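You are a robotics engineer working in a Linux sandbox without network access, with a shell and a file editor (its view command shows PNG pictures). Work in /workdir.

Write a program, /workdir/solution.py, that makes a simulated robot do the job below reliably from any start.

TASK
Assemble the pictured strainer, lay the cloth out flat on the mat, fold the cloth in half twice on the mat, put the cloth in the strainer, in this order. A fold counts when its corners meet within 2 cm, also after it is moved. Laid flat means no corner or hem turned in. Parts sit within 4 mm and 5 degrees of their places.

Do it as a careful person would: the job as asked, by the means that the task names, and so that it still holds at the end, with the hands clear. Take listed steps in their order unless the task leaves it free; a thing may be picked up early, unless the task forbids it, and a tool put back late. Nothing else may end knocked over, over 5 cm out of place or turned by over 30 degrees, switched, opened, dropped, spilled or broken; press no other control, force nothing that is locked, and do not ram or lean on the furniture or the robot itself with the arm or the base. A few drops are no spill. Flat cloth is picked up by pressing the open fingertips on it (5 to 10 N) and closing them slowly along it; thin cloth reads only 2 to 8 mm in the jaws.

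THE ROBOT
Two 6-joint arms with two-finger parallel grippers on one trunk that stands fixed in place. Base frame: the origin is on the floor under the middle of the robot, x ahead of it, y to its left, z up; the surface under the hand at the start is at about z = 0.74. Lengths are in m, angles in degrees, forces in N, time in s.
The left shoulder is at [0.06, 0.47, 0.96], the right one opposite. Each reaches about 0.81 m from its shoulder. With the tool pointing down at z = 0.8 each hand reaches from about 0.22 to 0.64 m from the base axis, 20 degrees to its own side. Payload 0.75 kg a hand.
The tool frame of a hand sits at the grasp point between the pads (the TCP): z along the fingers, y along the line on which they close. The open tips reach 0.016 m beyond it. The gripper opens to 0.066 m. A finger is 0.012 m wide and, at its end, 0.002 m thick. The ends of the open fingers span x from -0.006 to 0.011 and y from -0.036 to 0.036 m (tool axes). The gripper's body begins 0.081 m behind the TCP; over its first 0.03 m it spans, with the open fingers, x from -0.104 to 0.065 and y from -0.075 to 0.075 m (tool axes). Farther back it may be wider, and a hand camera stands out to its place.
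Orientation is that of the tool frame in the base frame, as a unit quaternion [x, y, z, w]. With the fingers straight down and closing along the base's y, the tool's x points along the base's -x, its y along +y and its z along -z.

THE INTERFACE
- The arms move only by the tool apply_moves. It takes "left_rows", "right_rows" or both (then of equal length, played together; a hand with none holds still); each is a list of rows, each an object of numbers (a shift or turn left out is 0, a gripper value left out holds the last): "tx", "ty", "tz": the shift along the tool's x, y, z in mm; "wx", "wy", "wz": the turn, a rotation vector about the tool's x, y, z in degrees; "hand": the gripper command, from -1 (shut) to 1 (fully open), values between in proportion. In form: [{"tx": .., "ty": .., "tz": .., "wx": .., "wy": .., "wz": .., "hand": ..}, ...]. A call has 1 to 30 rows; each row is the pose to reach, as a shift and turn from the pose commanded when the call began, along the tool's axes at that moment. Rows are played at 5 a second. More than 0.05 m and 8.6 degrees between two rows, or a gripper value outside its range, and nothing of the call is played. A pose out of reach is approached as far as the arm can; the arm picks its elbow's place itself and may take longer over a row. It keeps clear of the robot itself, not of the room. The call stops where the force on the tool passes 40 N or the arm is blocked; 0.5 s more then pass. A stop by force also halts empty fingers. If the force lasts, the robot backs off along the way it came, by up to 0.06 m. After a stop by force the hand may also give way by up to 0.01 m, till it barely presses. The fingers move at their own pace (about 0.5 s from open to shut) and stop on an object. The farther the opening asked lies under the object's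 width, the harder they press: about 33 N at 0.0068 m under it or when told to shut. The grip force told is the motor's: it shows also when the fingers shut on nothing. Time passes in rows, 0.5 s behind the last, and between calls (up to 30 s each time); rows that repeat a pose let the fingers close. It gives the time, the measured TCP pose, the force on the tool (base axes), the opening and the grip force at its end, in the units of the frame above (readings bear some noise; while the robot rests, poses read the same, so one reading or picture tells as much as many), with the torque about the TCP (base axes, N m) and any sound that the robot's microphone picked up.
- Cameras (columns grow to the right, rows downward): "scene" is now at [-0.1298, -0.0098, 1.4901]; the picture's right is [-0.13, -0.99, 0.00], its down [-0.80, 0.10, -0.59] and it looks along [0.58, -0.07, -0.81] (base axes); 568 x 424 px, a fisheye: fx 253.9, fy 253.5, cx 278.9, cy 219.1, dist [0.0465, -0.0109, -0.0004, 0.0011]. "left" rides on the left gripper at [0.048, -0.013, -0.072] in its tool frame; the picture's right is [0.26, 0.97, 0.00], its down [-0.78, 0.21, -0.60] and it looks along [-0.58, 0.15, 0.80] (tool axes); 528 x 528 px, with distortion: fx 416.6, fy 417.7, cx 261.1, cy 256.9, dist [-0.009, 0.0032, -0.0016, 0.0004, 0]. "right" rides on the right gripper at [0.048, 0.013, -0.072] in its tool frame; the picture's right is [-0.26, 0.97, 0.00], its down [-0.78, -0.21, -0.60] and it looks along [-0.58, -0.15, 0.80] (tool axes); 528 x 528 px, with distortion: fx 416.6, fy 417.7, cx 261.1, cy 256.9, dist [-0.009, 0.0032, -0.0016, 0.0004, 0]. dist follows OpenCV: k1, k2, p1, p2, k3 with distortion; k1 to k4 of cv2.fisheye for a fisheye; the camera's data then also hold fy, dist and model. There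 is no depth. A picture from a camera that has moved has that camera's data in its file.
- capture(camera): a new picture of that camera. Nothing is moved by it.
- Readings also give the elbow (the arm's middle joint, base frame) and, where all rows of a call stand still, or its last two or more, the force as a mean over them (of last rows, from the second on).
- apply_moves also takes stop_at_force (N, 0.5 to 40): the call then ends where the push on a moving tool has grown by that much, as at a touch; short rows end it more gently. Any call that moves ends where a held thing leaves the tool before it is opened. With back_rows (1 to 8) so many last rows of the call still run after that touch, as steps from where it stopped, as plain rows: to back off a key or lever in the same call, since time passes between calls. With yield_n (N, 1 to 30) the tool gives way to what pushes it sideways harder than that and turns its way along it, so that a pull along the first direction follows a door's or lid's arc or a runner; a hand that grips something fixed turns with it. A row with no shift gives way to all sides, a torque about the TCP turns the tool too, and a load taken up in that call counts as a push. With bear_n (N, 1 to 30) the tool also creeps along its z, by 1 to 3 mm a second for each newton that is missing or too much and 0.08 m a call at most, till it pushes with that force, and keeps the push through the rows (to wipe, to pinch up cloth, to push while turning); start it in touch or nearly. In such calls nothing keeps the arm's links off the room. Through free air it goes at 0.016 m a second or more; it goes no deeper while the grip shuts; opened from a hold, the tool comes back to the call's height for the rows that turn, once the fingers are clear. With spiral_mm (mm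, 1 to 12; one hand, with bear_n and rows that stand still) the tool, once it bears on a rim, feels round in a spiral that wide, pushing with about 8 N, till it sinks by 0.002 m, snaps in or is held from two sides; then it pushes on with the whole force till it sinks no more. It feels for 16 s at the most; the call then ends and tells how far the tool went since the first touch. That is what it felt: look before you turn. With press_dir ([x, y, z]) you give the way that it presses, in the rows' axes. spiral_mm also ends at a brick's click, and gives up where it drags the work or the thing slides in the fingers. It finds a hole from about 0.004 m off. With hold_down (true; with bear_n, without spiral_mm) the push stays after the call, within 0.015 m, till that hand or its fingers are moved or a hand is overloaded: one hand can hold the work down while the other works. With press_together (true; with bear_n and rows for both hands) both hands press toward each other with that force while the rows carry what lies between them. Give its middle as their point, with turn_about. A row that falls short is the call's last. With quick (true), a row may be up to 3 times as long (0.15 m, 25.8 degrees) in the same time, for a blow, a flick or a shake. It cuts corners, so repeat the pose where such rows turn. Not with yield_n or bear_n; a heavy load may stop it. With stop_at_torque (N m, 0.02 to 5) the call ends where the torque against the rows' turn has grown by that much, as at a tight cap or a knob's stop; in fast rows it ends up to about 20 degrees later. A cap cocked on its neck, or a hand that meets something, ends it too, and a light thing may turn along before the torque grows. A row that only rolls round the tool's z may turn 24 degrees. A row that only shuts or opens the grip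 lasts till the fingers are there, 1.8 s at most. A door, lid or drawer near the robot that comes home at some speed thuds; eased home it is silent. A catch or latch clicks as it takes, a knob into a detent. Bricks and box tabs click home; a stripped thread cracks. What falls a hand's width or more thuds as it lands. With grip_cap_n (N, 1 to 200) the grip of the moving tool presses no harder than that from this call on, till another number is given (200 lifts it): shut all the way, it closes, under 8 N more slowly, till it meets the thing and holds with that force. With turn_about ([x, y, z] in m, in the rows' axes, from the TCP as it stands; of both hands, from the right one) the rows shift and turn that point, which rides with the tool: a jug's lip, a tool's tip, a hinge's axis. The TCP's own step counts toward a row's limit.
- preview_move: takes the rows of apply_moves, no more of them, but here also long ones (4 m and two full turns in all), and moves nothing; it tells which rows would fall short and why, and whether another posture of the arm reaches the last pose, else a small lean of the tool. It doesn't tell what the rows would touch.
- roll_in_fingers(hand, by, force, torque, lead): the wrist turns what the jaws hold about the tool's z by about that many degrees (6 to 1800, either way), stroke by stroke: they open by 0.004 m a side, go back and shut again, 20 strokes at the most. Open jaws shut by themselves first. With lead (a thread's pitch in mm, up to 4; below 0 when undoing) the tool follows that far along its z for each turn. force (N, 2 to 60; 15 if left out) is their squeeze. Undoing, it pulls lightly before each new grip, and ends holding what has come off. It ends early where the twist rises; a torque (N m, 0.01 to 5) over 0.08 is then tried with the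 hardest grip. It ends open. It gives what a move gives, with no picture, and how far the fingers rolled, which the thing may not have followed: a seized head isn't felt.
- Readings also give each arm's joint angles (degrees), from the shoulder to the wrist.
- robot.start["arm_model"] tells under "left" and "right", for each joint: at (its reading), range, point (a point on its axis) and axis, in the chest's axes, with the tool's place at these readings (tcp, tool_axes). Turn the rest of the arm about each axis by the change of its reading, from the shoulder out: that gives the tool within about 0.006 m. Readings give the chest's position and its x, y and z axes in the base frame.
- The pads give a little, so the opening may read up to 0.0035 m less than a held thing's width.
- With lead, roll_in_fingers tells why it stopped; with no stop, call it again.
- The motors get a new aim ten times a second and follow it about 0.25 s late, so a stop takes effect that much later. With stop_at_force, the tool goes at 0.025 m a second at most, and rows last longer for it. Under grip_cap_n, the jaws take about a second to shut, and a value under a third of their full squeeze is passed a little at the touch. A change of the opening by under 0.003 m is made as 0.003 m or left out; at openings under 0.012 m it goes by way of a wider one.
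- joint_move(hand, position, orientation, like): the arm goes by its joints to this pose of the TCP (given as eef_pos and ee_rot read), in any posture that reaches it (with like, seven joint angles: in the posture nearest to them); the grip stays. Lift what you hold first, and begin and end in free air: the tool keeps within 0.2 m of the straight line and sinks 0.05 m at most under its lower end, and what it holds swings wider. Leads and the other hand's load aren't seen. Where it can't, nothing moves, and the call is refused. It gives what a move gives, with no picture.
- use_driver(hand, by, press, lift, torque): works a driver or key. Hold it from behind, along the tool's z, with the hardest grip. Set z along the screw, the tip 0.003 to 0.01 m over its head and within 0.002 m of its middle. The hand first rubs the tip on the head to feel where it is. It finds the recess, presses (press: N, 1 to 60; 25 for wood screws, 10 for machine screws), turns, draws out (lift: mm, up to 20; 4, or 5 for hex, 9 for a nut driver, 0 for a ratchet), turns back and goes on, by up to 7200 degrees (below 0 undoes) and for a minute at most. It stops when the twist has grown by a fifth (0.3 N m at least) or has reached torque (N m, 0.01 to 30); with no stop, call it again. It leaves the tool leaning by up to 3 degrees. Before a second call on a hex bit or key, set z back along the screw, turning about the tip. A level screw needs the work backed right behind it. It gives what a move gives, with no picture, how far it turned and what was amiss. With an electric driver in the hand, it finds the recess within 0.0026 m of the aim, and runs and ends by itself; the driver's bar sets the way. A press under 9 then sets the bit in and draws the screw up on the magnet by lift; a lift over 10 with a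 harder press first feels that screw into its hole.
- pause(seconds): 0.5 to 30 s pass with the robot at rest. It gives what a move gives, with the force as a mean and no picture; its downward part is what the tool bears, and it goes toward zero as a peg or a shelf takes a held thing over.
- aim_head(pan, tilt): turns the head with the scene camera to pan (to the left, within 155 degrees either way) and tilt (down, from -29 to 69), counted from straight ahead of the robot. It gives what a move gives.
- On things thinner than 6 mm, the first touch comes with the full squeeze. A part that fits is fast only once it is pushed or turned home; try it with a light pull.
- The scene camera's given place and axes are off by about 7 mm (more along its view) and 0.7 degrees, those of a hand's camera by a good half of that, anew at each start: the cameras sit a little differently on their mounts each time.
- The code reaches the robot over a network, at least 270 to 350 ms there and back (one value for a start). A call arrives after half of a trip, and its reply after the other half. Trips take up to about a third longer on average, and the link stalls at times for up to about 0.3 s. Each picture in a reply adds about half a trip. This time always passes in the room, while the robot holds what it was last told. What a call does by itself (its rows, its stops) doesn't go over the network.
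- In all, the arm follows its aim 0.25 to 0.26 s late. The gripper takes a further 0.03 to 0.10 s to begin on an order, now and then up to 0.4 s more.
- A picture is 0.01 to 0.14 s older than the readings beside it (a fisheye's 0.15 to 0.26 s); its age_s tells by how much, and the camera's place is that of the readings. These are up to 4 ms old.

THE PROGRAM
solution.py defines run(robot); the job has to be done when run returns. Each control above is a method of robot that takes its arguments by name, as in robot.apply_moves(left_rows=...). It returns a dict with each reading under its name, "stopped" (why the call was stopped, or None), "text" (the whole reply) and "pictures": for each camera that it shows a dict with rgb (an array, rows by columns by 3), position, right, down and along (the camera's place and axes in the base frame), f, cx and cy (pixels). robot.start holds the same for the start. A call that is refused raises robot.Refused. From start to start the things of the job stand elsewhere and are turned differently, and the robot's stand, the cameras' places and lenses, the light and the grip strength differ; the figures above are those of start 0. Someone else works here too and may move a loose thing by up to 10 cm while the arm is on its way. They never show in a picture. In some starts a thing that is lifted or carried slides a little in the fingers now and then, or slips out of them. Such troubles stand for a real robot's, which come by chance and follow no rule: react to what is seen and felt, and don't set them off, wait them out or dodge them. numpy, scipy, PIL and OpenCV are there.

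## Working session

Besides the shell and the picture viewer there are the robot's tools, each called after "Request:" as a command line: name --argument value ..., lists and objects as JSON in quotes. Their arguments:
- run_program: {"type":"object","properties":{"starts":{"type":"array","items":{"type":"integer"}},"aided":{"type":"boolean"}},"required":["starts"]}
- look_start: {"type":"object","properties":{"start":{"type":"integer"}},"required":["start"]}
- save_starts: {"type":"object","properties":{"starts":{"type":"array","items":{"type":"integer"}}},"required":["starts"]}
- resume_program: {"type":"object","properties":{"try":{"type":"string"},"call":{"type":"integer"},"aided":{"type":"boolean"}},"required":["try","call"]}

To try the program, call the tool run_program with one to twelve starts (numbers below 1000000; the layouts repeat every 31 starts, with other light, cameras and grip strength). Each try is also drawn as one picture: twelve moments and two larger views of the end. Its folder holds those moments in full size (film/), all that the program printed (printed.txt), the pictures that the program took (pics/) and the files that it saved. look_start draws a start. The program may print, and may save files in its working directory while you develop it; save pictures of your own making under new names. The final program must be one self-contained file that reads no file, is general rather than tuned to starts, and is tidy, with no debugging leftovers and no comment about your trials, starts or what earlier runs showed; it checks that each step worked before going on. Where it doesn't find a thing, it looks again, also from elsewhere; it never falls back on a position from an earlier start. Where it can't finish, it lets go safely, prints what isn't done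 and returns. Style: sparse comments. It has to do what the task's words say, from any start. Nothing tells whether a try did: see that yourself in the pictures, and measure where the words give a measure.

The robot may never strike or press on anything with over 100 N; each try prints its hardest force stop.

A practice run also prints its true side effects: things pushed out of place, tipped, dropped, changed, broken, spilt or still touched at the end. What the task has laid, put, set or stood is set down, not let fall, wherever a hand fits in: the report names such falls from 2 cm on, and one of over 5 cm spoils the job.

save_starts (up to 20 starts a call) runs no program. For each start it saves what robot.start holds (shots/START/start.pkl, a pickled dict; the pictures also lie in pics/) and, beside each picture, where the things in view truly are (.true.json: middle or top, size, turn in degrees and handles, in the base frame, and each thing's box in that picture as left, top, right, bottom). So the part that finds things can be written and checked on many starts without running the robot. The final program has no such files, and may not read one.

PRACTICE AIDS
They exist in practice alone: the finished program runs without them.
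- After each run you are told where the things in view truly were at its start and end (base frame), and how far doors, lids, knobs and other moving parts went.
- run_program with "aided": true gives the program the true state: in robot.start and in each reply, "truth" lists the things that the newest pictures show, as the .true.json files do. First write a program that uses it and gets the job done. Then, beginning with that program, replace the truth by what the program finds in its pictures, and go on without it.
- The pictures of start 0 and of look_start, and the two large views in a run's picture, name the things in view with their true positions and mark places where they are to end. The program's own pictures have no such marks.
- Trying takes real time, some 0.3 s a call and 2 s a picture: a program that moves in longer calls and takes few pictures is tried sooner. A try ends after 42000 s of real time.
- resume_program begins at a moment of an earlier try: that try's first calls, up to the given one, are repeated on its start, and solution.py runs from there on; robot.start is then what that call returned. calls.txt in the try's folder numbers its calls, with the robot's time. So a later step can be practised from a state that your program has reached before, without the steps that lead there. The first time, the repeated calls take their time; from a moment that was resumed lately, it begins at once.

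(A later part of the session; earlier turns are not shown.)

```bash
cd /workdir && wc -l src/*.py exp/mat.py exp/e12.py && cat exp/mat.py exp/e12.py
```

```text
   219 src/10_core.py
   143 src/15_shapes.py
   373 src/20_arm.py
   135 src/30_calibration.py
   132 src/40_parts.py
   345 src/50_assembly.py
   173 src/60_cloth_vision.py
   292 src/70_cloth.py
   335 src/75_steps.py
   208 src/85_dbg.py
   190 exp/mat.py
    93 exp/e12.py
  2638 total


def zlog(work, tag):
    """Held pair, free pair (top minus bottom), held minus free, and the corner hand from both."""
    if not truth('cloth'):
        return
    c = true_corners(work.mat); DBG['corners'] = c
    (hb, ht), (fb, ft), arm = DBG['zed']
    i = lambda v: mm(v).round().astype(int).tolist()
    held, free = (c[hb] + c[ht]) / 2, (c[fb] + c[ft]) / 2
    dbg('Z', tag, 'held', i(c[ht] - c[hb]), 'free', i(c[ft] - c[fb]), 'h-f', i(held - free), 'h-tip', i(held - tips(arm.tool())),
        'f', i(free - [0, 0, MAT_TOP]), 'z', i(c[[fb, ft, ht, hb], 2][:3] - MAT_TOP) + i(c[[hb], 2] - MAT_TOP), 'most', int(1000 * norm(c[:, None] - c[None]).max()), dbg_widths(work))


def fold_once(self, sight):
    rig, V = self.rig, VARIANT
    quad = sight.rectangle()[0]
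    ends = (quad[0] + quad[3]) / 2, (quad[1] + quad[2]) / 2
    along = unit(ends[0] - ends[1])
    pinches = {arm: Pinch(end - along * arm.side * 0.025, heading(along) + 90, 0.04) for arm, end in zip(rig.arms, ends)}
    half = norm(ends[0] - ends[1]) / 2 - 0.025
    crease = max(-0.07, self.middle[1] - 0.075)
    self.folded = at([self.edge - V['overhang'] + SIDE / 2, crease + SIDE / 4], MAT_TOP)
    first, last = min(crease + 0.12, 0.07), crease + PLEAT
    x = 0.025 - V['overhang']
    marks = [(90, 0.062, 0, 0.16), (90, -0.038, 0, 0.145), (90, -0.038, 0, 0.085)] + [
        [(75, -0.011, 0, 0.085), (55, 0.009, 0.15, 0.07), (35, 0.014, 0.4, 0.05), (15, x + 0.007, 0.7, 0.03), (3, x, 0.9, 0.02), (3, x, 1, 0.013)],
        [(90, 0.054, 0, 0.085), (75, 0.094, 0, 0.05), (50, 0.094, 0.2, 0.03), (25, 0.054, 0.55, 0.022), (7, x + 0.007, 0.9, 0.018), (3, x, 1, 0.013)]][V['turn']]
    path = [np.array([self.edge + x, first + (last - first) * share, TABLE + z]) + toward(way) * half for way, x, share, z in marks]
    swings = wrap(90 - heading(along)) + np.array(marks)[:, 0] - 90
    return self.fold(self.hang_job(pinches, path, toward(-90), swings), 'sweep')


ATTITUDES = np.array(list(itertools.product(range(10, 61, 5), range(-20, 41, 5), range(-30, 41, 5))), float)


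def sideways(arm, point, roll, lean, pitch, skew=0):
    """The pose of a hand that reaches in from its side, with the fingers above each other, rolled over away from the robot."""
    R = spin(-arm.side * skew) @ tool_down(0, lean, -90 * arm.side) @ turn(-UP * arm.side * np.radians(roll)) @ turn([0, np.radians(pitch), 0])
    return pose(point - R[:, 2] * TIP, R)


def side_route(self, arm, points, rolls, leans, skews, joints):
    poses, before = [], np.array([leans[0], 0, skews[0]])
    for point, roll, lean, skew in zip(points, rolls, leans, skews):
        costs = np.abs(ATTITUDES - [lean, 0, skew]).sum(1) + ((ATTITUDES - before) ** 2).sum(1) / 25
        for before in ATTITUDES[np.argsort(costs)[:700]]:
            T = sideways(arm, point, roll, *before)
            q = arm.reach(T, margin=2) if self.crowding(T) < 0.7 else None
            if q is not None and q[4] > 0.3 and np.abs(q - joints).max() < 1.3:
                break
        else:
            dbg('no side pose', arm.name, point, roll)
            raise Failed('the hands do not reach across the cloth')
        dbg('side', arm.name, point, int(roll), before, np.degrees(q).round()) if os.environ.get('LEGS') else None
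        poses, joints = poses + [T], q
    return poses


CLAMPS = [[(0.02, 0, 0.066), (0.02, 0.003, 0.066), (0.02, 0.004, 0.064)],
          [(0.009, 0, 0.066), (0.013, 0.02, 0.066), (0.029, 0.008, 0.066)]]


def clamp_job(self, arm, rim):
    """Poses and openings that slide the lower finger along the mat's edge under the cloth's rim, and bring the other down on it."""
    V = VARIANT
    inward, z, _ = CLAMPS[V['clamp']][-1]
    marks = [(-0.02, 0.13, 0.066), (-0.012, 0.01, 0.066), (-0.008, -0.001, 0.066)] + CLAMPS[V['clamp']] + [
        (inward, z + (0.013 - z) * s, 0.066 * (1 - s)) for s in (0.25, 0.5, 0.7, 0.85, 1)]
    for lean, skew in itertools.product((V['lean'], V['lean'] - 5), (10, 15, 20)):
        across = spin(-arm.side * skew) @ [0, -arm.side * np.cos(np.radians(lean)), np.sin(np.radians(lean))]
        poses = [sideways(arm, at(rim, TABLE + z) - [0, arm.side * inward, 0] + (opening / 2 + 0.002) * across, 0, lean, 0, skew) for inward, z, opening in marks]
        if all(arm.reach(T, margin=2) is not None and self.crowding(T) < 0.9 for T in poses):
            dbg('clamp', arm.name, lean, skew, tips(poses[-1]))
            return poses, [mark[2] for mark in marks], lean, skew
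    raise Failed('the hands do not reach the mat\'s edge')


def clamp(self, jobs):
    rig, V = self.rig, VARIANT
    poses = {arm: job[0] for arm, job in jobs.items()}

    def log(tag, i):
        dbg(tag, [(mm(difference(arm.tool(), poses[arm][i]))[:3].tolist(), last_force(arm)) for arm in rig.arms]); zlog(self, tag)
        for arm in rig.arms:
            rig.look(arm)

    rig.go({arm: route[0] for arm, route in poses.items()})
    rig.follow(part(poses, 1, 2), 0.02)
    rig.settle(rig.arms, 0.001, 0.7, 3)
    rig.follow(part(poses, 2, 3), 0.006)
    rig.play({arm: [arm.goal] for arm in rig.arms}, None, dict.fromkeys(rig.arms, -V['press'] * UP))
    dbg('down', [(mm(difference(arm.tool(), poses[arm][2]))[:3].tolist(), last_force(arm)) for arm in rig.arms])
    rig.follow(part(poses, 3, 4), 0.004, forces={arm: V['press'] * np.array([0, -arm.side * 0.8, -1]) for arm in rig.arms})
    log('engaged', 3)
    rig.follow(part(poses, 4, 5), 0.004)
    dbg('raised', [mm(difference(arm.tool(), poses[arm][4]))[:3].tolist() for arm in rig.arms]); zlog(self, 'raised')
    rig.follow(part(poses, 5, 6), 0.004)
    log('under', 5)
    paths = rig.lines(part(poses, 6), 0.05)
    rig.play(paths, {arm: np.interp(np.linspace(0, 1, len(path)), np.linspace(0, 1, 5), jobs[arm][1][6:]) for arm, path in paths.items()})
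    rig.holding += rig.arms
    log('clamped', -1)
    return self.has_cloth()


def fold_again(self, sight):
    rig, V = self.rig, VARIANT
    quad = sight.quad()
    hem, crease, far_crease, far_hem = quad
    sides = {rig.left: (hem, far_hem), rig.right: (crease, far_crease)}
    if truth('cloth'):
        c = true_corners(self.mat)
        DBG['zed'] = [sorted(dbg_ids(self, p, 2), key=lambda i: c[i, 2]) for p in (hem, far_hem)] + [rig.left]
        DBG['pairs'] = []
        dbg('seen off', mm(c[DBG['zed'][0]] - hem).round().tolist(), mm(c[DBG['zed'][1]] - far_hem).round().tolist(), 'quad', mm(quad)[:, :2].round().tolist())
    zlog(self, 'before')
    x = self.middle[0] - MAT_HALF - 0.01
    if not x - 0.04 < hem[0] < x:
        raise Failed('the strip does not overhang')
    jobs, routes = {}, {}
    for arm, (near, far) in sides.items():
        along = unit(far - near)
        jobs[arm] = poses, _, lean, skew = self.clamp_job(arm, near + along * (x - near[0]))
        first = tips(poses[-1])
        last = at(first + along * ((far + near - 2 * first) @ along + V['bias']), MAT_TOP + V['high'])
        s = np.array([0.08, 0.18, 0.3, 0.42, 0.54, 0.66, 0.78, 0.9, 1])
        points = first + (last - first) * s[:, None] + np.sin(np.pi * s)[:, None] * [0, -arm.side * 0.004, V['apex']]
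        rolls, leans = 180 * (s + 0.08 * np.sin(2 * np.pi * s)), 60 + 0 * s
        leans[-2:] = 55, 50
        bite = CLAMPS[V['clamp']][-1][0]
        away = points[-1] + [(0, arm.side * y, z) for y, z in ((-0.003, 0.005), (bite + 0.006, 0.006), (bite + 0.012, 0.03), (bite + 0.012, 0.07), (bite + 0.012, 0.11))]
        rolls, leans = np.r_[rolls, rolls[-1] * np.array([1, 1, 0.9, 0.8, 0.7])], np.r_[leans, 50, 50, 45, 40, 35]
        routes[arm] = self.side_route(arm, np.r_[points, away], rolls, leans, np.r_[skew + (V['skew'] - skew) * s, [V['skew']] * 5], arm.reach(poses[-1], margin=0))
    if not self.clamp(jobs):
        return False
    cuts = 0, 2, 4, 7, 9
    for a, b in zip(cuts, cuts[1:]):
        rig.follow(part(routes, a, b), 0.014)
        zlog(self, f'leg{b}'); rig.look() if b < cuts[-1] else None; rig.look(rig.left) if b in (4, 7, 10) else None
        if not self.has_cloth():
            return False
    rig.settle(rig.arms, 0.002, 1, 2)
    zlog(self, 'laid'); rig.look(rig.left)
    rig.holding = []
    paths = rig.lines(part(routes, -5, -4), 0.003)
    rig.play(paths, {arm: np.linspace(0, 0.016, len(path) + 1)[1:] for arm, path in paths.items()})
    zlog(self, 'opened')
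    rig.follow(part(routes, -4, -3), 0.008)
    zlog(self, 'left'); rig.look(rig.left)
    rig.follow(part(routes, -3), 0.018)
    zlog(self, 'released')
    return True


def stow(self, sight, place, corner):
    rig, V = self.rig, VARIANT
    quad, way = sight.quad(), toward(V['way'])
    outward = unit(quad[corner] - quad.mean(0))
    tip = quad.mean(0) + outward * ((sight.outline - quad.mean(0)) @ outward).max()
    style = V['stow']
    if style == 'pleat':
        pinch, inset, options = Pinch(tip - outward * 0.052, heading(outward), 0.066, press=10), 0.085, dict(opening=0.06)
    else:
        inset = V['inset']
        pinch, options = Pinch(tip - outward * inset, heading(outward) + 90, 0.066, press=8), dict(opening=0.05)
    first, *path = landing(place + way * (0.095 - inset) + UP * 0.011, way, 0.19 - inset)
    dbg('stow', place, style, inset)
    cost, pinches, poses, routes, turns, way = self.hang_job({rig.right: pinch}, [first + UP * 0.025] + path, way, wrap(heading(way) - heading(outward)))
    if cost == np.inf:
        raise Failed('no plan')
    zlog(self, 'S before')
    if not self.pinch(pinches, poses, least=0.002, tries=2):
        return False
    zlog(self, 'S gathered'); rig.look(rig.right)
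    if not (self.carry(part(routes, 0, 2), step=0.018) and self.carry(part(routes, 2, 5), part(turns, 2, 5), step=0.018)):
        return False
    rig.rest(0.5)
    zlog(self, 'S hung'); rig.look()
    if not self.carry(part(routes, 5), step=0.018):
        return False
    zlog(self, 'S laid')
    self.release(**options)
    zlog(self, 'S released')
    return True


for f in (fold_once, fold_again, side_route, clamp_job, clamp, stow):
    setattr(Laundry, f.__name__, f)
VARIANT.update(overhang=-0.008, turn=0, clamp=0, press=3, lean=55, skew=5, bias=0.0, high=0.016, apex=0.095, stow='across', inset=0.025)


def clear_sieve(rig, mat):
    work = Assembly(rig, mat)
    for _ in range(2):
        t = truth('strain sieve')[0]
        sieve = pose(at(apply(mat, np.array(t['top']) - truth('mat')[0]['top']), TABLE), spin(wrap(t['yaw'], 90)))
        held = work.take_sieve(rig.left, sieve, 180)
        if held is not None:
            place = pose([0.37, 0.545, TABLE], sieve[:3, :3])
            rig.move(rig.left, *(T @ inverse(held) for T in (shifted(sieve, UP * 0.01), shifted(place, UP * 0.01), place)), step=0.03)
            work.let_go(rig.left, 0.026)
            return
        rig.look(rig.left)


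def cloth_trials(robot, rig, mat, sieve, s, limit):
    work = Laundry(rig, mat, sieve)
    sight = None
    DBG.update(limit=limit, hems=s)

    def attempt(step, *a):
        if DBG['t'] > limit + 300:
            raise Overtime
        try:
            done = step(sight, *a)
        except Failed as e:
            dbg('TROUBLE', e); done = False
        if rig.holding:
            work.put_down()
        return done

    def report(tag, done, radius):
        sight = work.find(work.folded, radius if done else 0.19)
        q, sides, stray = sight.rectangle()
        dbg_cloth(tag, work, DBG['pairs'] or []); dbg('shape', done, sight.area, np.round(sides * 1000), stray)
        return sight

    for t in range(6):
        k = s + 5 * t
        VARIANT.update(variant(k))
        dbg('VARIANT', s, t, VARIANT)
        sight = work.spread(sight)
        dbg_cloth('FLAT', work)
        for n in range(4):
            quad = sight.quad()
            lengths = norm(quad[:2] - quad[2:])
            if n and abs(lengths[0] - lengths[1]) < 0.006:
                break
            for corners in np.argsort(-lengths)[1 if n else 0:]:
                attempt(work.square_up, corners)
            sight = work.find(sight.middle)
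            dbg_cloth('SQUARED', work); work.lies_flat(sight)
        done = attempt(work.fold_once)
        sight = report('FOLD1', done, 0.17)
        if done and sight.area < 0.62:
            done = attempt(work.fold_again)
            sight = report('FOLD2', done, 0.14)
            if done and sight.area < 0.36:
                for n in range(4):
                    c, quad = true_corners(mat), sight.quad()
                    if norm(c[:, None] - c[None]).max() > 0.045 or not done:
                        break
                    corner = np.argmin(norm(quad - c.mean(0)))
                    work.folded = at([0.41, mat[1, 3] - 0.03], MAT_TOP)
                    DBG['zed'][2] = rig.right
                    for style in ('across', 'pleat')[::-1 if n % 2 else 1]:
                        VARIANT.update(stow=style, way=-135 if n % 2 else -45, inset=(0.025, 0.02)[(k + n // 2) % 2])
                        t0 = DBG['t']
                        done = attempt(work.stow, work.folded, corner)
                        if DBG['t'] > t0:
                            break
                    sight = report('MOVED', done, 0.14)


def variant(k):
    return dict(turn=k // 2 % 2, clamp=k % 2)


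def run(robot):
    rig, mat, sieve = restore(robot)
    try:
        rig.take(robot.aim_head(pan=0, tilt=45))
        rig.park()
        clear_sieve(rig, mat)
        cloth_trials(robot, rig, mat, sieve, which(robot), LIMIT)
    except Overtime:
        dbg('OVERTIME')
    except Exception as e:
        dbg('FAILED', e, traceback.format_exc()); print('FAILED', e)


LIMIT = 380
```

```bash
cd /workdir && cat src/70_cloth.py
```

```text
# ---------------------------------------------------------------- handling the cloth

PRESS = 6.0
EMPTY = 0.0007
FIRM = 0.0014
LEANS = np.array([np.zeros(3)] + [toward(way) * size for size in range(4, 62, 4) for way in range(0, 360, 30)])
# The open fingertips close along a heading and meet at the spot, while the hand slides that way by so much.
# Slack is how far the heading may be changed; another try is made so much farther along it.
# With edge, it is the lower corner of a leaning fingertip that comes to the spot.
Pinch = collections.namedtuple('Pinch', 'spot closing opening slide scoop slack creep press edge gap lean', defaults=(0, 0, 0, 0, PRESS, 0, 0, 0))


def upright(T):
    """A tool's lean, as a rotation vector in degrees, and its orientation without it."""
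    lean = unit(np.cross(T[:3, 2], UP)) * np.degrees(np.arccos(min(1, -T[2, 2])))
    return lean, turn(-np.radians(lean)) @ T[:3, :3]


def pairings(options):
    """Choices of one (cost, poses...) for each arm in which the arms keep apart: their costs and first poses, cheapest first."""
    for choice in sorted(itertools.product(*options.values()), key=lambda c: sum(option[0] for option in c)):
        poses = {arm: option[1] for arm, option in zip(options, choice)}
        if len(choice) == 1 or (all(hand_gap(A, B) > 0.011 for A, B in zip(choice[0][1:], choice[1][1:]))
                                and arm_gap({arm: arm.reach(T, margin=-3) for arm, T in poses.items()}) > 0.008):
            yield sum(option[0] for option in choice), poses


def together(options):
    return next(pairings(options), (np.inf, None))


class Handling:
    """Looking at, pinching, carrying and releasing cloth with one hand or both."""

    def __init__(self, rig, mat, sieve):
        self.rig, self.mat, self.sieve = rig, mat, sieve
        self.middle = mat[:3, 3]
        self.edge = self.middle[0] - MAT_HALF - 0.042
        self.tilt = dict.fromkeys(rig.arms, 0)
        dish = sieve @ inverse(SIEVE_SEAT)
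        self.obstacles = [(DISH, dish), (SIEVE, sieve)] + [(RAIL, dish @ seat) for seat in RAIL_SEATS]

    def ground(self, p):
        if square_distance(self.sieve, p) < 0.101:
            return self.sieve[2, 3] + MESH_HEIGHT
        return MAT_TOP if square_distance(self.mat, p) < MAT_HALF else TABLE

    def crowding(self, T):
        """A cost for a hand close to the strainer, the table or what stands behind the mat; infinite if too close."""
        body = apply(T, HAND.points)
        low = body[body[:, 2] < 0.85]
        room = body[body[:, 0] > 0.22, 2].min(initial=1) - MAT_TOP + 0.005
        if len(low):
            room = min([room] + [shape.distance(S, low) for shape, S in self.obstacles])
        behind = body[body[:, 1] < self.middle[1] + 0.3] - self.middle
        beyond = (behind[:, 0] - MAT_HALF - 0.15 * behind[:, 2]).max(initial=0)
        return np.inf if room < 0.003 else 100 * (max(0, 0.012 - room) + beyond)

    # ------------------------------------------------------------ looking

    def viewpoints(self, arm, centre, radius, shares=(1, 0.6, 0.2)):
        """Costs and poses from which the hand camera sees a circle on the table, steeply and whole."""
        marks = centre + np.array([toward(way) * radius * size for way in range(0, 360, 30) for size in (0.6, 1)])
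        found = []
        for share, lean, row in itertools.product(shares, range(-18, 31, 6), (-0.2, -0.1, 0)):
            T = arm.viewpoint(centre, tool_down(arm.bearing(centre) * share + 70 * min(share, 0), lean), 0.12 + 1.7 * radius, row)
            if T[2, 3] > SAFE_HEIGHT + 0.05 and arm.reach(T, margin=4) is not None:
                own = apply(inverse(T @ arm.mount), marks)
                seen = View.sample(~arm.fingers, own[:, :2] / own[:, 2:] * arm.lens[0] + arm.lens[1])
                found.append((lean / 20 + 10 * (1 - seen.mean()) + self.crowding(T), T))
        return sorted(found, key=lambda option: option[0])[:20]

    def look(self, centre, radius=0.19):
        """Two pictures of the cloth's place: one from each free hand, or both from the hand that gets there."""
        centre = at(centre, self.ground(centre))
        options = {arm: self.viewpoints(arm, centre, radius) for arm in self.rig.arms if arm not in self.rig.holding}
        options = {arm: found for arm, found in options.items() if found}
        if len(options) == 2 and abs(centre[1]) < 0.2 and together(options)[1]:
            self.rig.go(together(options)[1])
            return Sight([self.rig.look(arm) for arm in options], centre)
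        views = []
        for arm in sorted(options, key=lambda arm: options[arm][0][0] - arm.side * centre[1] * 10)[:1]:
            for found in (options[arm], [] if self.rig.holding else self.viewpoints(arm, centre, radius, (-arm.side, arm.side * 0.01 - 0.8))):
                for _, T in found[:1]:
                    self.rig.go({arm: T})
                    views.append(self.rig.look(arm))
        if not views:
            raise Failed('no hand camera gets to see the cloth')
        return Sight(views, centre)

    def find(self, guess=None, radius=0.19):
        """A sight of the whole cloth."""
        def places():
            if guess is not None:
                yield guess
            self.rig.park()
            yield from cloth_places(self.rig.look())
            yield from (self.middle + [dx, dy, 0] for dx, dy in ((0.08, 0.33), (0, 0), (-0.05, -0.325), (0, 0.55)))

        for place in places():
            with contextlib.suppress(Failed):
                sight = self.look(place, radius)
                if sight.found and not sight.whole:
                    sight = self.look(sight.middle, 0.22)
                if sight.found:
                    return sight
        raise Failed('the cloth was not found')

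    # ------------------------------------------------------------ planning

    def grips(self, arm, pinch, flip):
        """Costs and tool poses for the pinch, with the hand camera on one side of the closing line."""
        found = []
        for swerve, lean in itertools.product(np.arange(-pinch.slack, pinch.slack + 1, 15), [pinch.lean] if pinch.lean else range(-44, 45, 4)):
            closing = pinch.closing + swerve
            R = turn(np.cross(toward(closing), UP) * np.radians(pinch.scoop)) @ tool_down(closing + flip, lean)
            height = self.ground(pinch.spot) + 0.006 * abs(R[2, 0]) + pinch.opening / 2 * abs(R[2, 1])
            aside = R[:, 0] * np.clip(R[2, 0] / 0.2, -1, 1) * 0.005 * pinch.edge
            end = pose(at(pinch.spot + aside, height) - R[:, 2] * TIP, R)
            T = shifted(end, -toward(pinch.closing) * pinch.slide)
            if all(arm.reach(S, margin=2) is not None for S in (T, backed(T, 0.016 if pinch.lean else 0.05), end)):
                cost = abs(swerve) / 15 + abs(lean) / 20 + abs(wrap(closing + flip - arm.bearing(pinch.spot))) / 120 + self.crowding(T)
                found += [(cost, T, end)] * bool(cost < np.inf and self.crowding(end) < np.inf)
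        return found

    def holds(self, arm, point, before, swing, lean):
        """Costs and poses with the fingertips at point that follow the pose before, turned by swing and leaned as wanted."""
        tilt = turn([0, -np.radians(self.tilt[arm]), 0])
        leaned, R = upright(before @ pose(np.zeros(3), tilt.T))
        roll = arm.reach(before, margin=-3)[5]
        twists = (0, 9, -9) if abs(roll) > 2.6 else (0,)
        costs = norm(LEANS - lean) / 10 + (norm(LEANS - leaned) / 12) ** 2
        for i, twist in itertools.product(np.argsort(costs), twists):
            S = turn(np.radians(LEANS[i])) @ spin(swing + twist) @ R @ tilt
            T = pose(point - S[:, 2] * TIP, S)
            joints = arm.reach(T, margin=2)
            if joints is not None and abs(joints[5] - roll) < 2.8 and self.crowding(T) < 2:
                yield costs[i] + abs(twist) / 10, T, nudged(before, difference(T, before) / 2)

    def plan(self, poses, routes, turns=None, lean=0):
        """Cost and poses that take the fingertips through the routes, turning them about the vertical by so many degrees."""
        begin = {arm: arm.reach(T, margin=-3) for arm, T in poses.items()}
        if any(q is None for q in begin.values()):
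            return np.inf, None
        total, legs = 0, []
        for i in range(len(next(iter(routes.values())))):
            for count in (1, 20, 90):
                cost, leg = together({arm: list(itertools.islice(self.holds(
                    arm, np.array(routes[arm][i], float), T, np.diff(turns[arm], prepend=0)[i] if turns else 0, lean), count))
                    for arm, T in poses.items()})
                if leg:
                    break
            else:
                dbg('no leg', i, [routes[arm][i] for arm in routes]) if os.environ.get('LEGS') else None  # DBG
                return np.inf, None
            total, poses, legs = total + cost, leg, legs + [leg]
        try:
            self.rig.lines({arm: [leg[arm] for leg in legs] for arm in poses}, 0.03, begin)
        except Failed:
            return np.inf, None
        return total / len(legs), legs

    def choose(self, pinches, routes=None, turns=None):
        """The cost and the poses of the best way to make the pinches and then follow the routes."""
        options = {(arm, flip): self.grips(arm, pinch, flip) for arm, pinch in pinches.items() for flip in (90, -90)}
        best = np.inf, None
        for flips in itertools.product((90, -90), repeat=len(pinches)):
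            for cost, poses in itertools.islice(pairings({arm: options[arm, flip] for arm, flip in zip(pinches, flips)}), 0, 12, 4):
                if cost < best[0] and self.way_up(poses):
                    cost += self.plan(poses, routes, turns)[0] if routes else 0
                    best = min(best, (cost, poses), key=lambda b: b[0])
                    if cost < np.inf:
                        break
        return best

    # ------------------------------------------------------------ touching

    def way_up(self, poses, sweep=np.zeros(3)):
        """Routes that take the hands from these poses, after a level sweep, up to a safe height."""
        routes = {}
        for arm, T in poses.items():
            p, back = tips(T) + sweep, at(-T[:3, 2], 0) * (not self.tilt[arm])
            routes[arm] = [p, p + back * 0.02 + UP * 0.035, at(p + back * 0.06, max(SAFE_HEIGHT, p[2] + 0.06))][0 if sweep.any() else 1:]
        legs = self.plan(poses, routes)[1]
        return legs and {arm: [leg[arm] for leg in legs] for arm in poses}

    def pinch(self, pinches, poses, least=FIRM, tries=3, most=FULL_OPEN):
        """Come down on the cloth and pinch it; a hand that gets too little tries again, wider. True if every hand holds some.

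        A pleat that reads thicker than most is low and blunt, and its inner layers would slip out: it is gathered once more.
        """
        rig, arms = self.rig, list(poses)
        if len(arms) + len(rig.holding) == 1:
            rig.park(rig.other(arms[0]))
        above = self.way_up(poses)
        rig.go({arm: above[arm][-1] for arm in arms}, {arm: pinches[arm].opening for arm in arms})
        rig.follow({arm: [above[arm][0], backed(T, 0.016)] for arm, T in poses.items()}, 0.025)
        rig.holding += arms
        for left in reversed(range(tries)):
            if rig.stopped or not self.gather(pinches, poses):
                return False
            if max(arm.width for arm in arms) > most:
                wider, most = -0.012, FULL_OPEN
            else:
                wider, arms = 0.012, [arm for arm in arms if arm.width < least]
            if not arms or not left:
                break
            pinches = {arm: pinches[arm]._replace(spot=pinches[arm].spot + toward(pinches[arm].closing) * pinches[arm].creep,
                                                  opening=min(pinches[arm].opening + wider, FULL_OPEN)) for arm in arms}
            poses = {arm: shifted(poses[arm], toward(pinches[arm].closing) * pinches[arm].creep) for arm in arms}
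            rig.follow({arm: [shifted(arm.tool(arm.goal), UP * 0.004)] for arm in arms}, widths=dict.fromkeys(arms, 0.02))
            rig.follow({arm: [backed(T, 0.016)] for arm, T in poses.items()}, 0.008, widths={arm: pinches[arm].opening for arm in arms})
        return self.has_cloth()

    def smooth(self, strokes, height):
        """Stroke outward over a corner with each shut hand, at that height, press it down and draw it on by the stroke's slide."""
        rig, poses = self.rig, self.choose(strokes)[1]
        begin = poses and {arm: shifted(T, UP * height - toward(strokes[arm].closing) * 0.03) for arm, T in poses.items()}
        above = begin and self.way_up(begin)
        dbg('smooth', bool(above), [(arm.name, s.slide) for arm, s in strokes.items()])  # DBG
        if not above:
            return False
        if len(poses) == 1:
            rig.park(rig.other(*poses))
        rig.go({arm: above[arm][-1] for arm in poses}, 0.0)
        rig.follow({arm: [above[arm][0], T] for arm, T in begin.items()}, 0.02)
        rig.follow({arm: [shifted(T, UP * height)] for arm, T in poses.items()}, 0.008)
        dbg_cloth('skimmed', self); dbg([mm(tips(arm.tool()) - strokes[arm].spot) for arm in poses])  # DBG
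        self.gather(strokes, poses)
        dbg_cloth('drawn', self)  # DBG
        self.withdraw(list(poses))
        dbg_cloth('smoothed', self)  # DBG
        return True

    def gather(self, pinches, poses):
        """Press the open fingertips down and close them slowly."""
        rig, arms = self.rig, list(poses)
        rig.settle(arms, 0.002, 1, 2)
        if not rig.follow({arm: [shifted(T, -UP * 0.001)] for arm, T in poses.items()}, 0.006):
            return False
        rig.play({arm: [arm.goal] * 2 for arm in arms}, None, {arm: np.outer([0.5, 1], -pinches[arm].press * UP) for arm in arms})
        dbg('pressed', [(arm.name, mm(difference(arm.tool(), T)), last_force(arm), np.round(T[:3, 0], 1), int(norm(upright(T)[0]))) for arm, T in poses.items()])  # DBG
        shares = np.linspace(0, 1, 6)[1:]
        slides = {arm: at(toward(pinches[arm].closing) * pinches[arm].slide, -pinches[arm].opening / 2 * abs(T[2, 1])) for arm, T in poses.items()}
        routes = {arm: [shifted(T, slides[arm] * s) for s in shares] for arm, T in poses.items()}
        done = rig.play(rig.lines(routes, 0.05), {arm: pinches[arm].opening * (1 - shares) + pinches[arm].gap * shares for arm in arms},
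                        {arm: toward(pinches[arm].closing) * 50 * pinches[arm].slide - pinches[arm].press * UP for arm in arms})
        dbg('pinched', [(arm.name, arm.width, mm(difference(arm.tool(), routes[arm][-1]))[:3]) for arm in arms], [round(pinches[arm].opening * 1000) for arm in arms])  # DBG
        return done

    def has_cloth(self):
        return not self.rig.stopped and all(arm.width > EMPTY for arm in self.rig.holding)

    def held_at(self):
        return {arm: tips(arm.tool(arm.goal)) for arm in self.rig.holding}

    def carry(self, routes, turns=None, step=0.025, lean=0):
        """Take the fingertips through the routes. True if the cloth is still held at the end."""
        legs = self.plan({arm: arm.tool(arm.goal) for arm in routes}, routes, turns, lean)[1]
        if legs is None:
            raise Failed('the hands do not reach the cloth\'s place')
        self.rig.follow({arm: [leg[arm] for leg in legs] for arm in routes}, step)
        return self.has_cloth()

    def release(self, way=np.zeros(3), opening=0.03, sweep=0.0, lift=0.0):
        """Open while the hands move along way, which unrolls the pinched hem, and rise."""
        rig = self.rig
        arms, rig.holding = rig.holding, []
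        shares = np.linspace(0, 1, 4)[1:]
        poses = {arm: arm.tool(arm.goal) for arm in arms}
        legs = self.plan(poses, {arm: [tips(T) + way * opening / 2 + UP * lift] for arm, T in poses.items()})[1] or [poses]
        routes = {arm: [nudged(T, difference(legs[0][arm], T) * s) for s in shares] for arm, T in poses.items()}
        paths = rig.lines(routes, 0.05)
        rig.play(paths, {arm: np.linspace(0, opening, len(path) + 1)[1:] for arm, path in paths.items()})
        dbg_cloth('opened', self, DBG.get('pairs'))  # DBG
        self.withdraw(arms, way * sweep)

    def withdraw(self, arms, sweep=np.zeros(3)):
        poses = {arm: arm.tool(arm.goal) for arm in arms}
        straight = {arm: [shifted(T, UP * 0.1)] for arm, T in poses.items()}
        self.rig.follow(self.way_up(poses, sweep) or self.way_up(poses) or straight, 0.018)

    def put_down(self):
        """Lower whatever the hands still hold, and let go."""
        points = self.held_at()
        with contextlib.suppress(Failed):
            if max(p[2] for p in points.values()) > MAT_TOP + 0.03:
                low = {arm: np.clip(at(p, 0), self.middle + [-0.12, -0.12, 0.02], self.middle + [0.1, 0.35, 0.02]) for arm, p in points.items()}
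                self.carry({arm: [at(low[arm], p[2]), low[arm]] for arm, p in points.items()})
        self.release()
```

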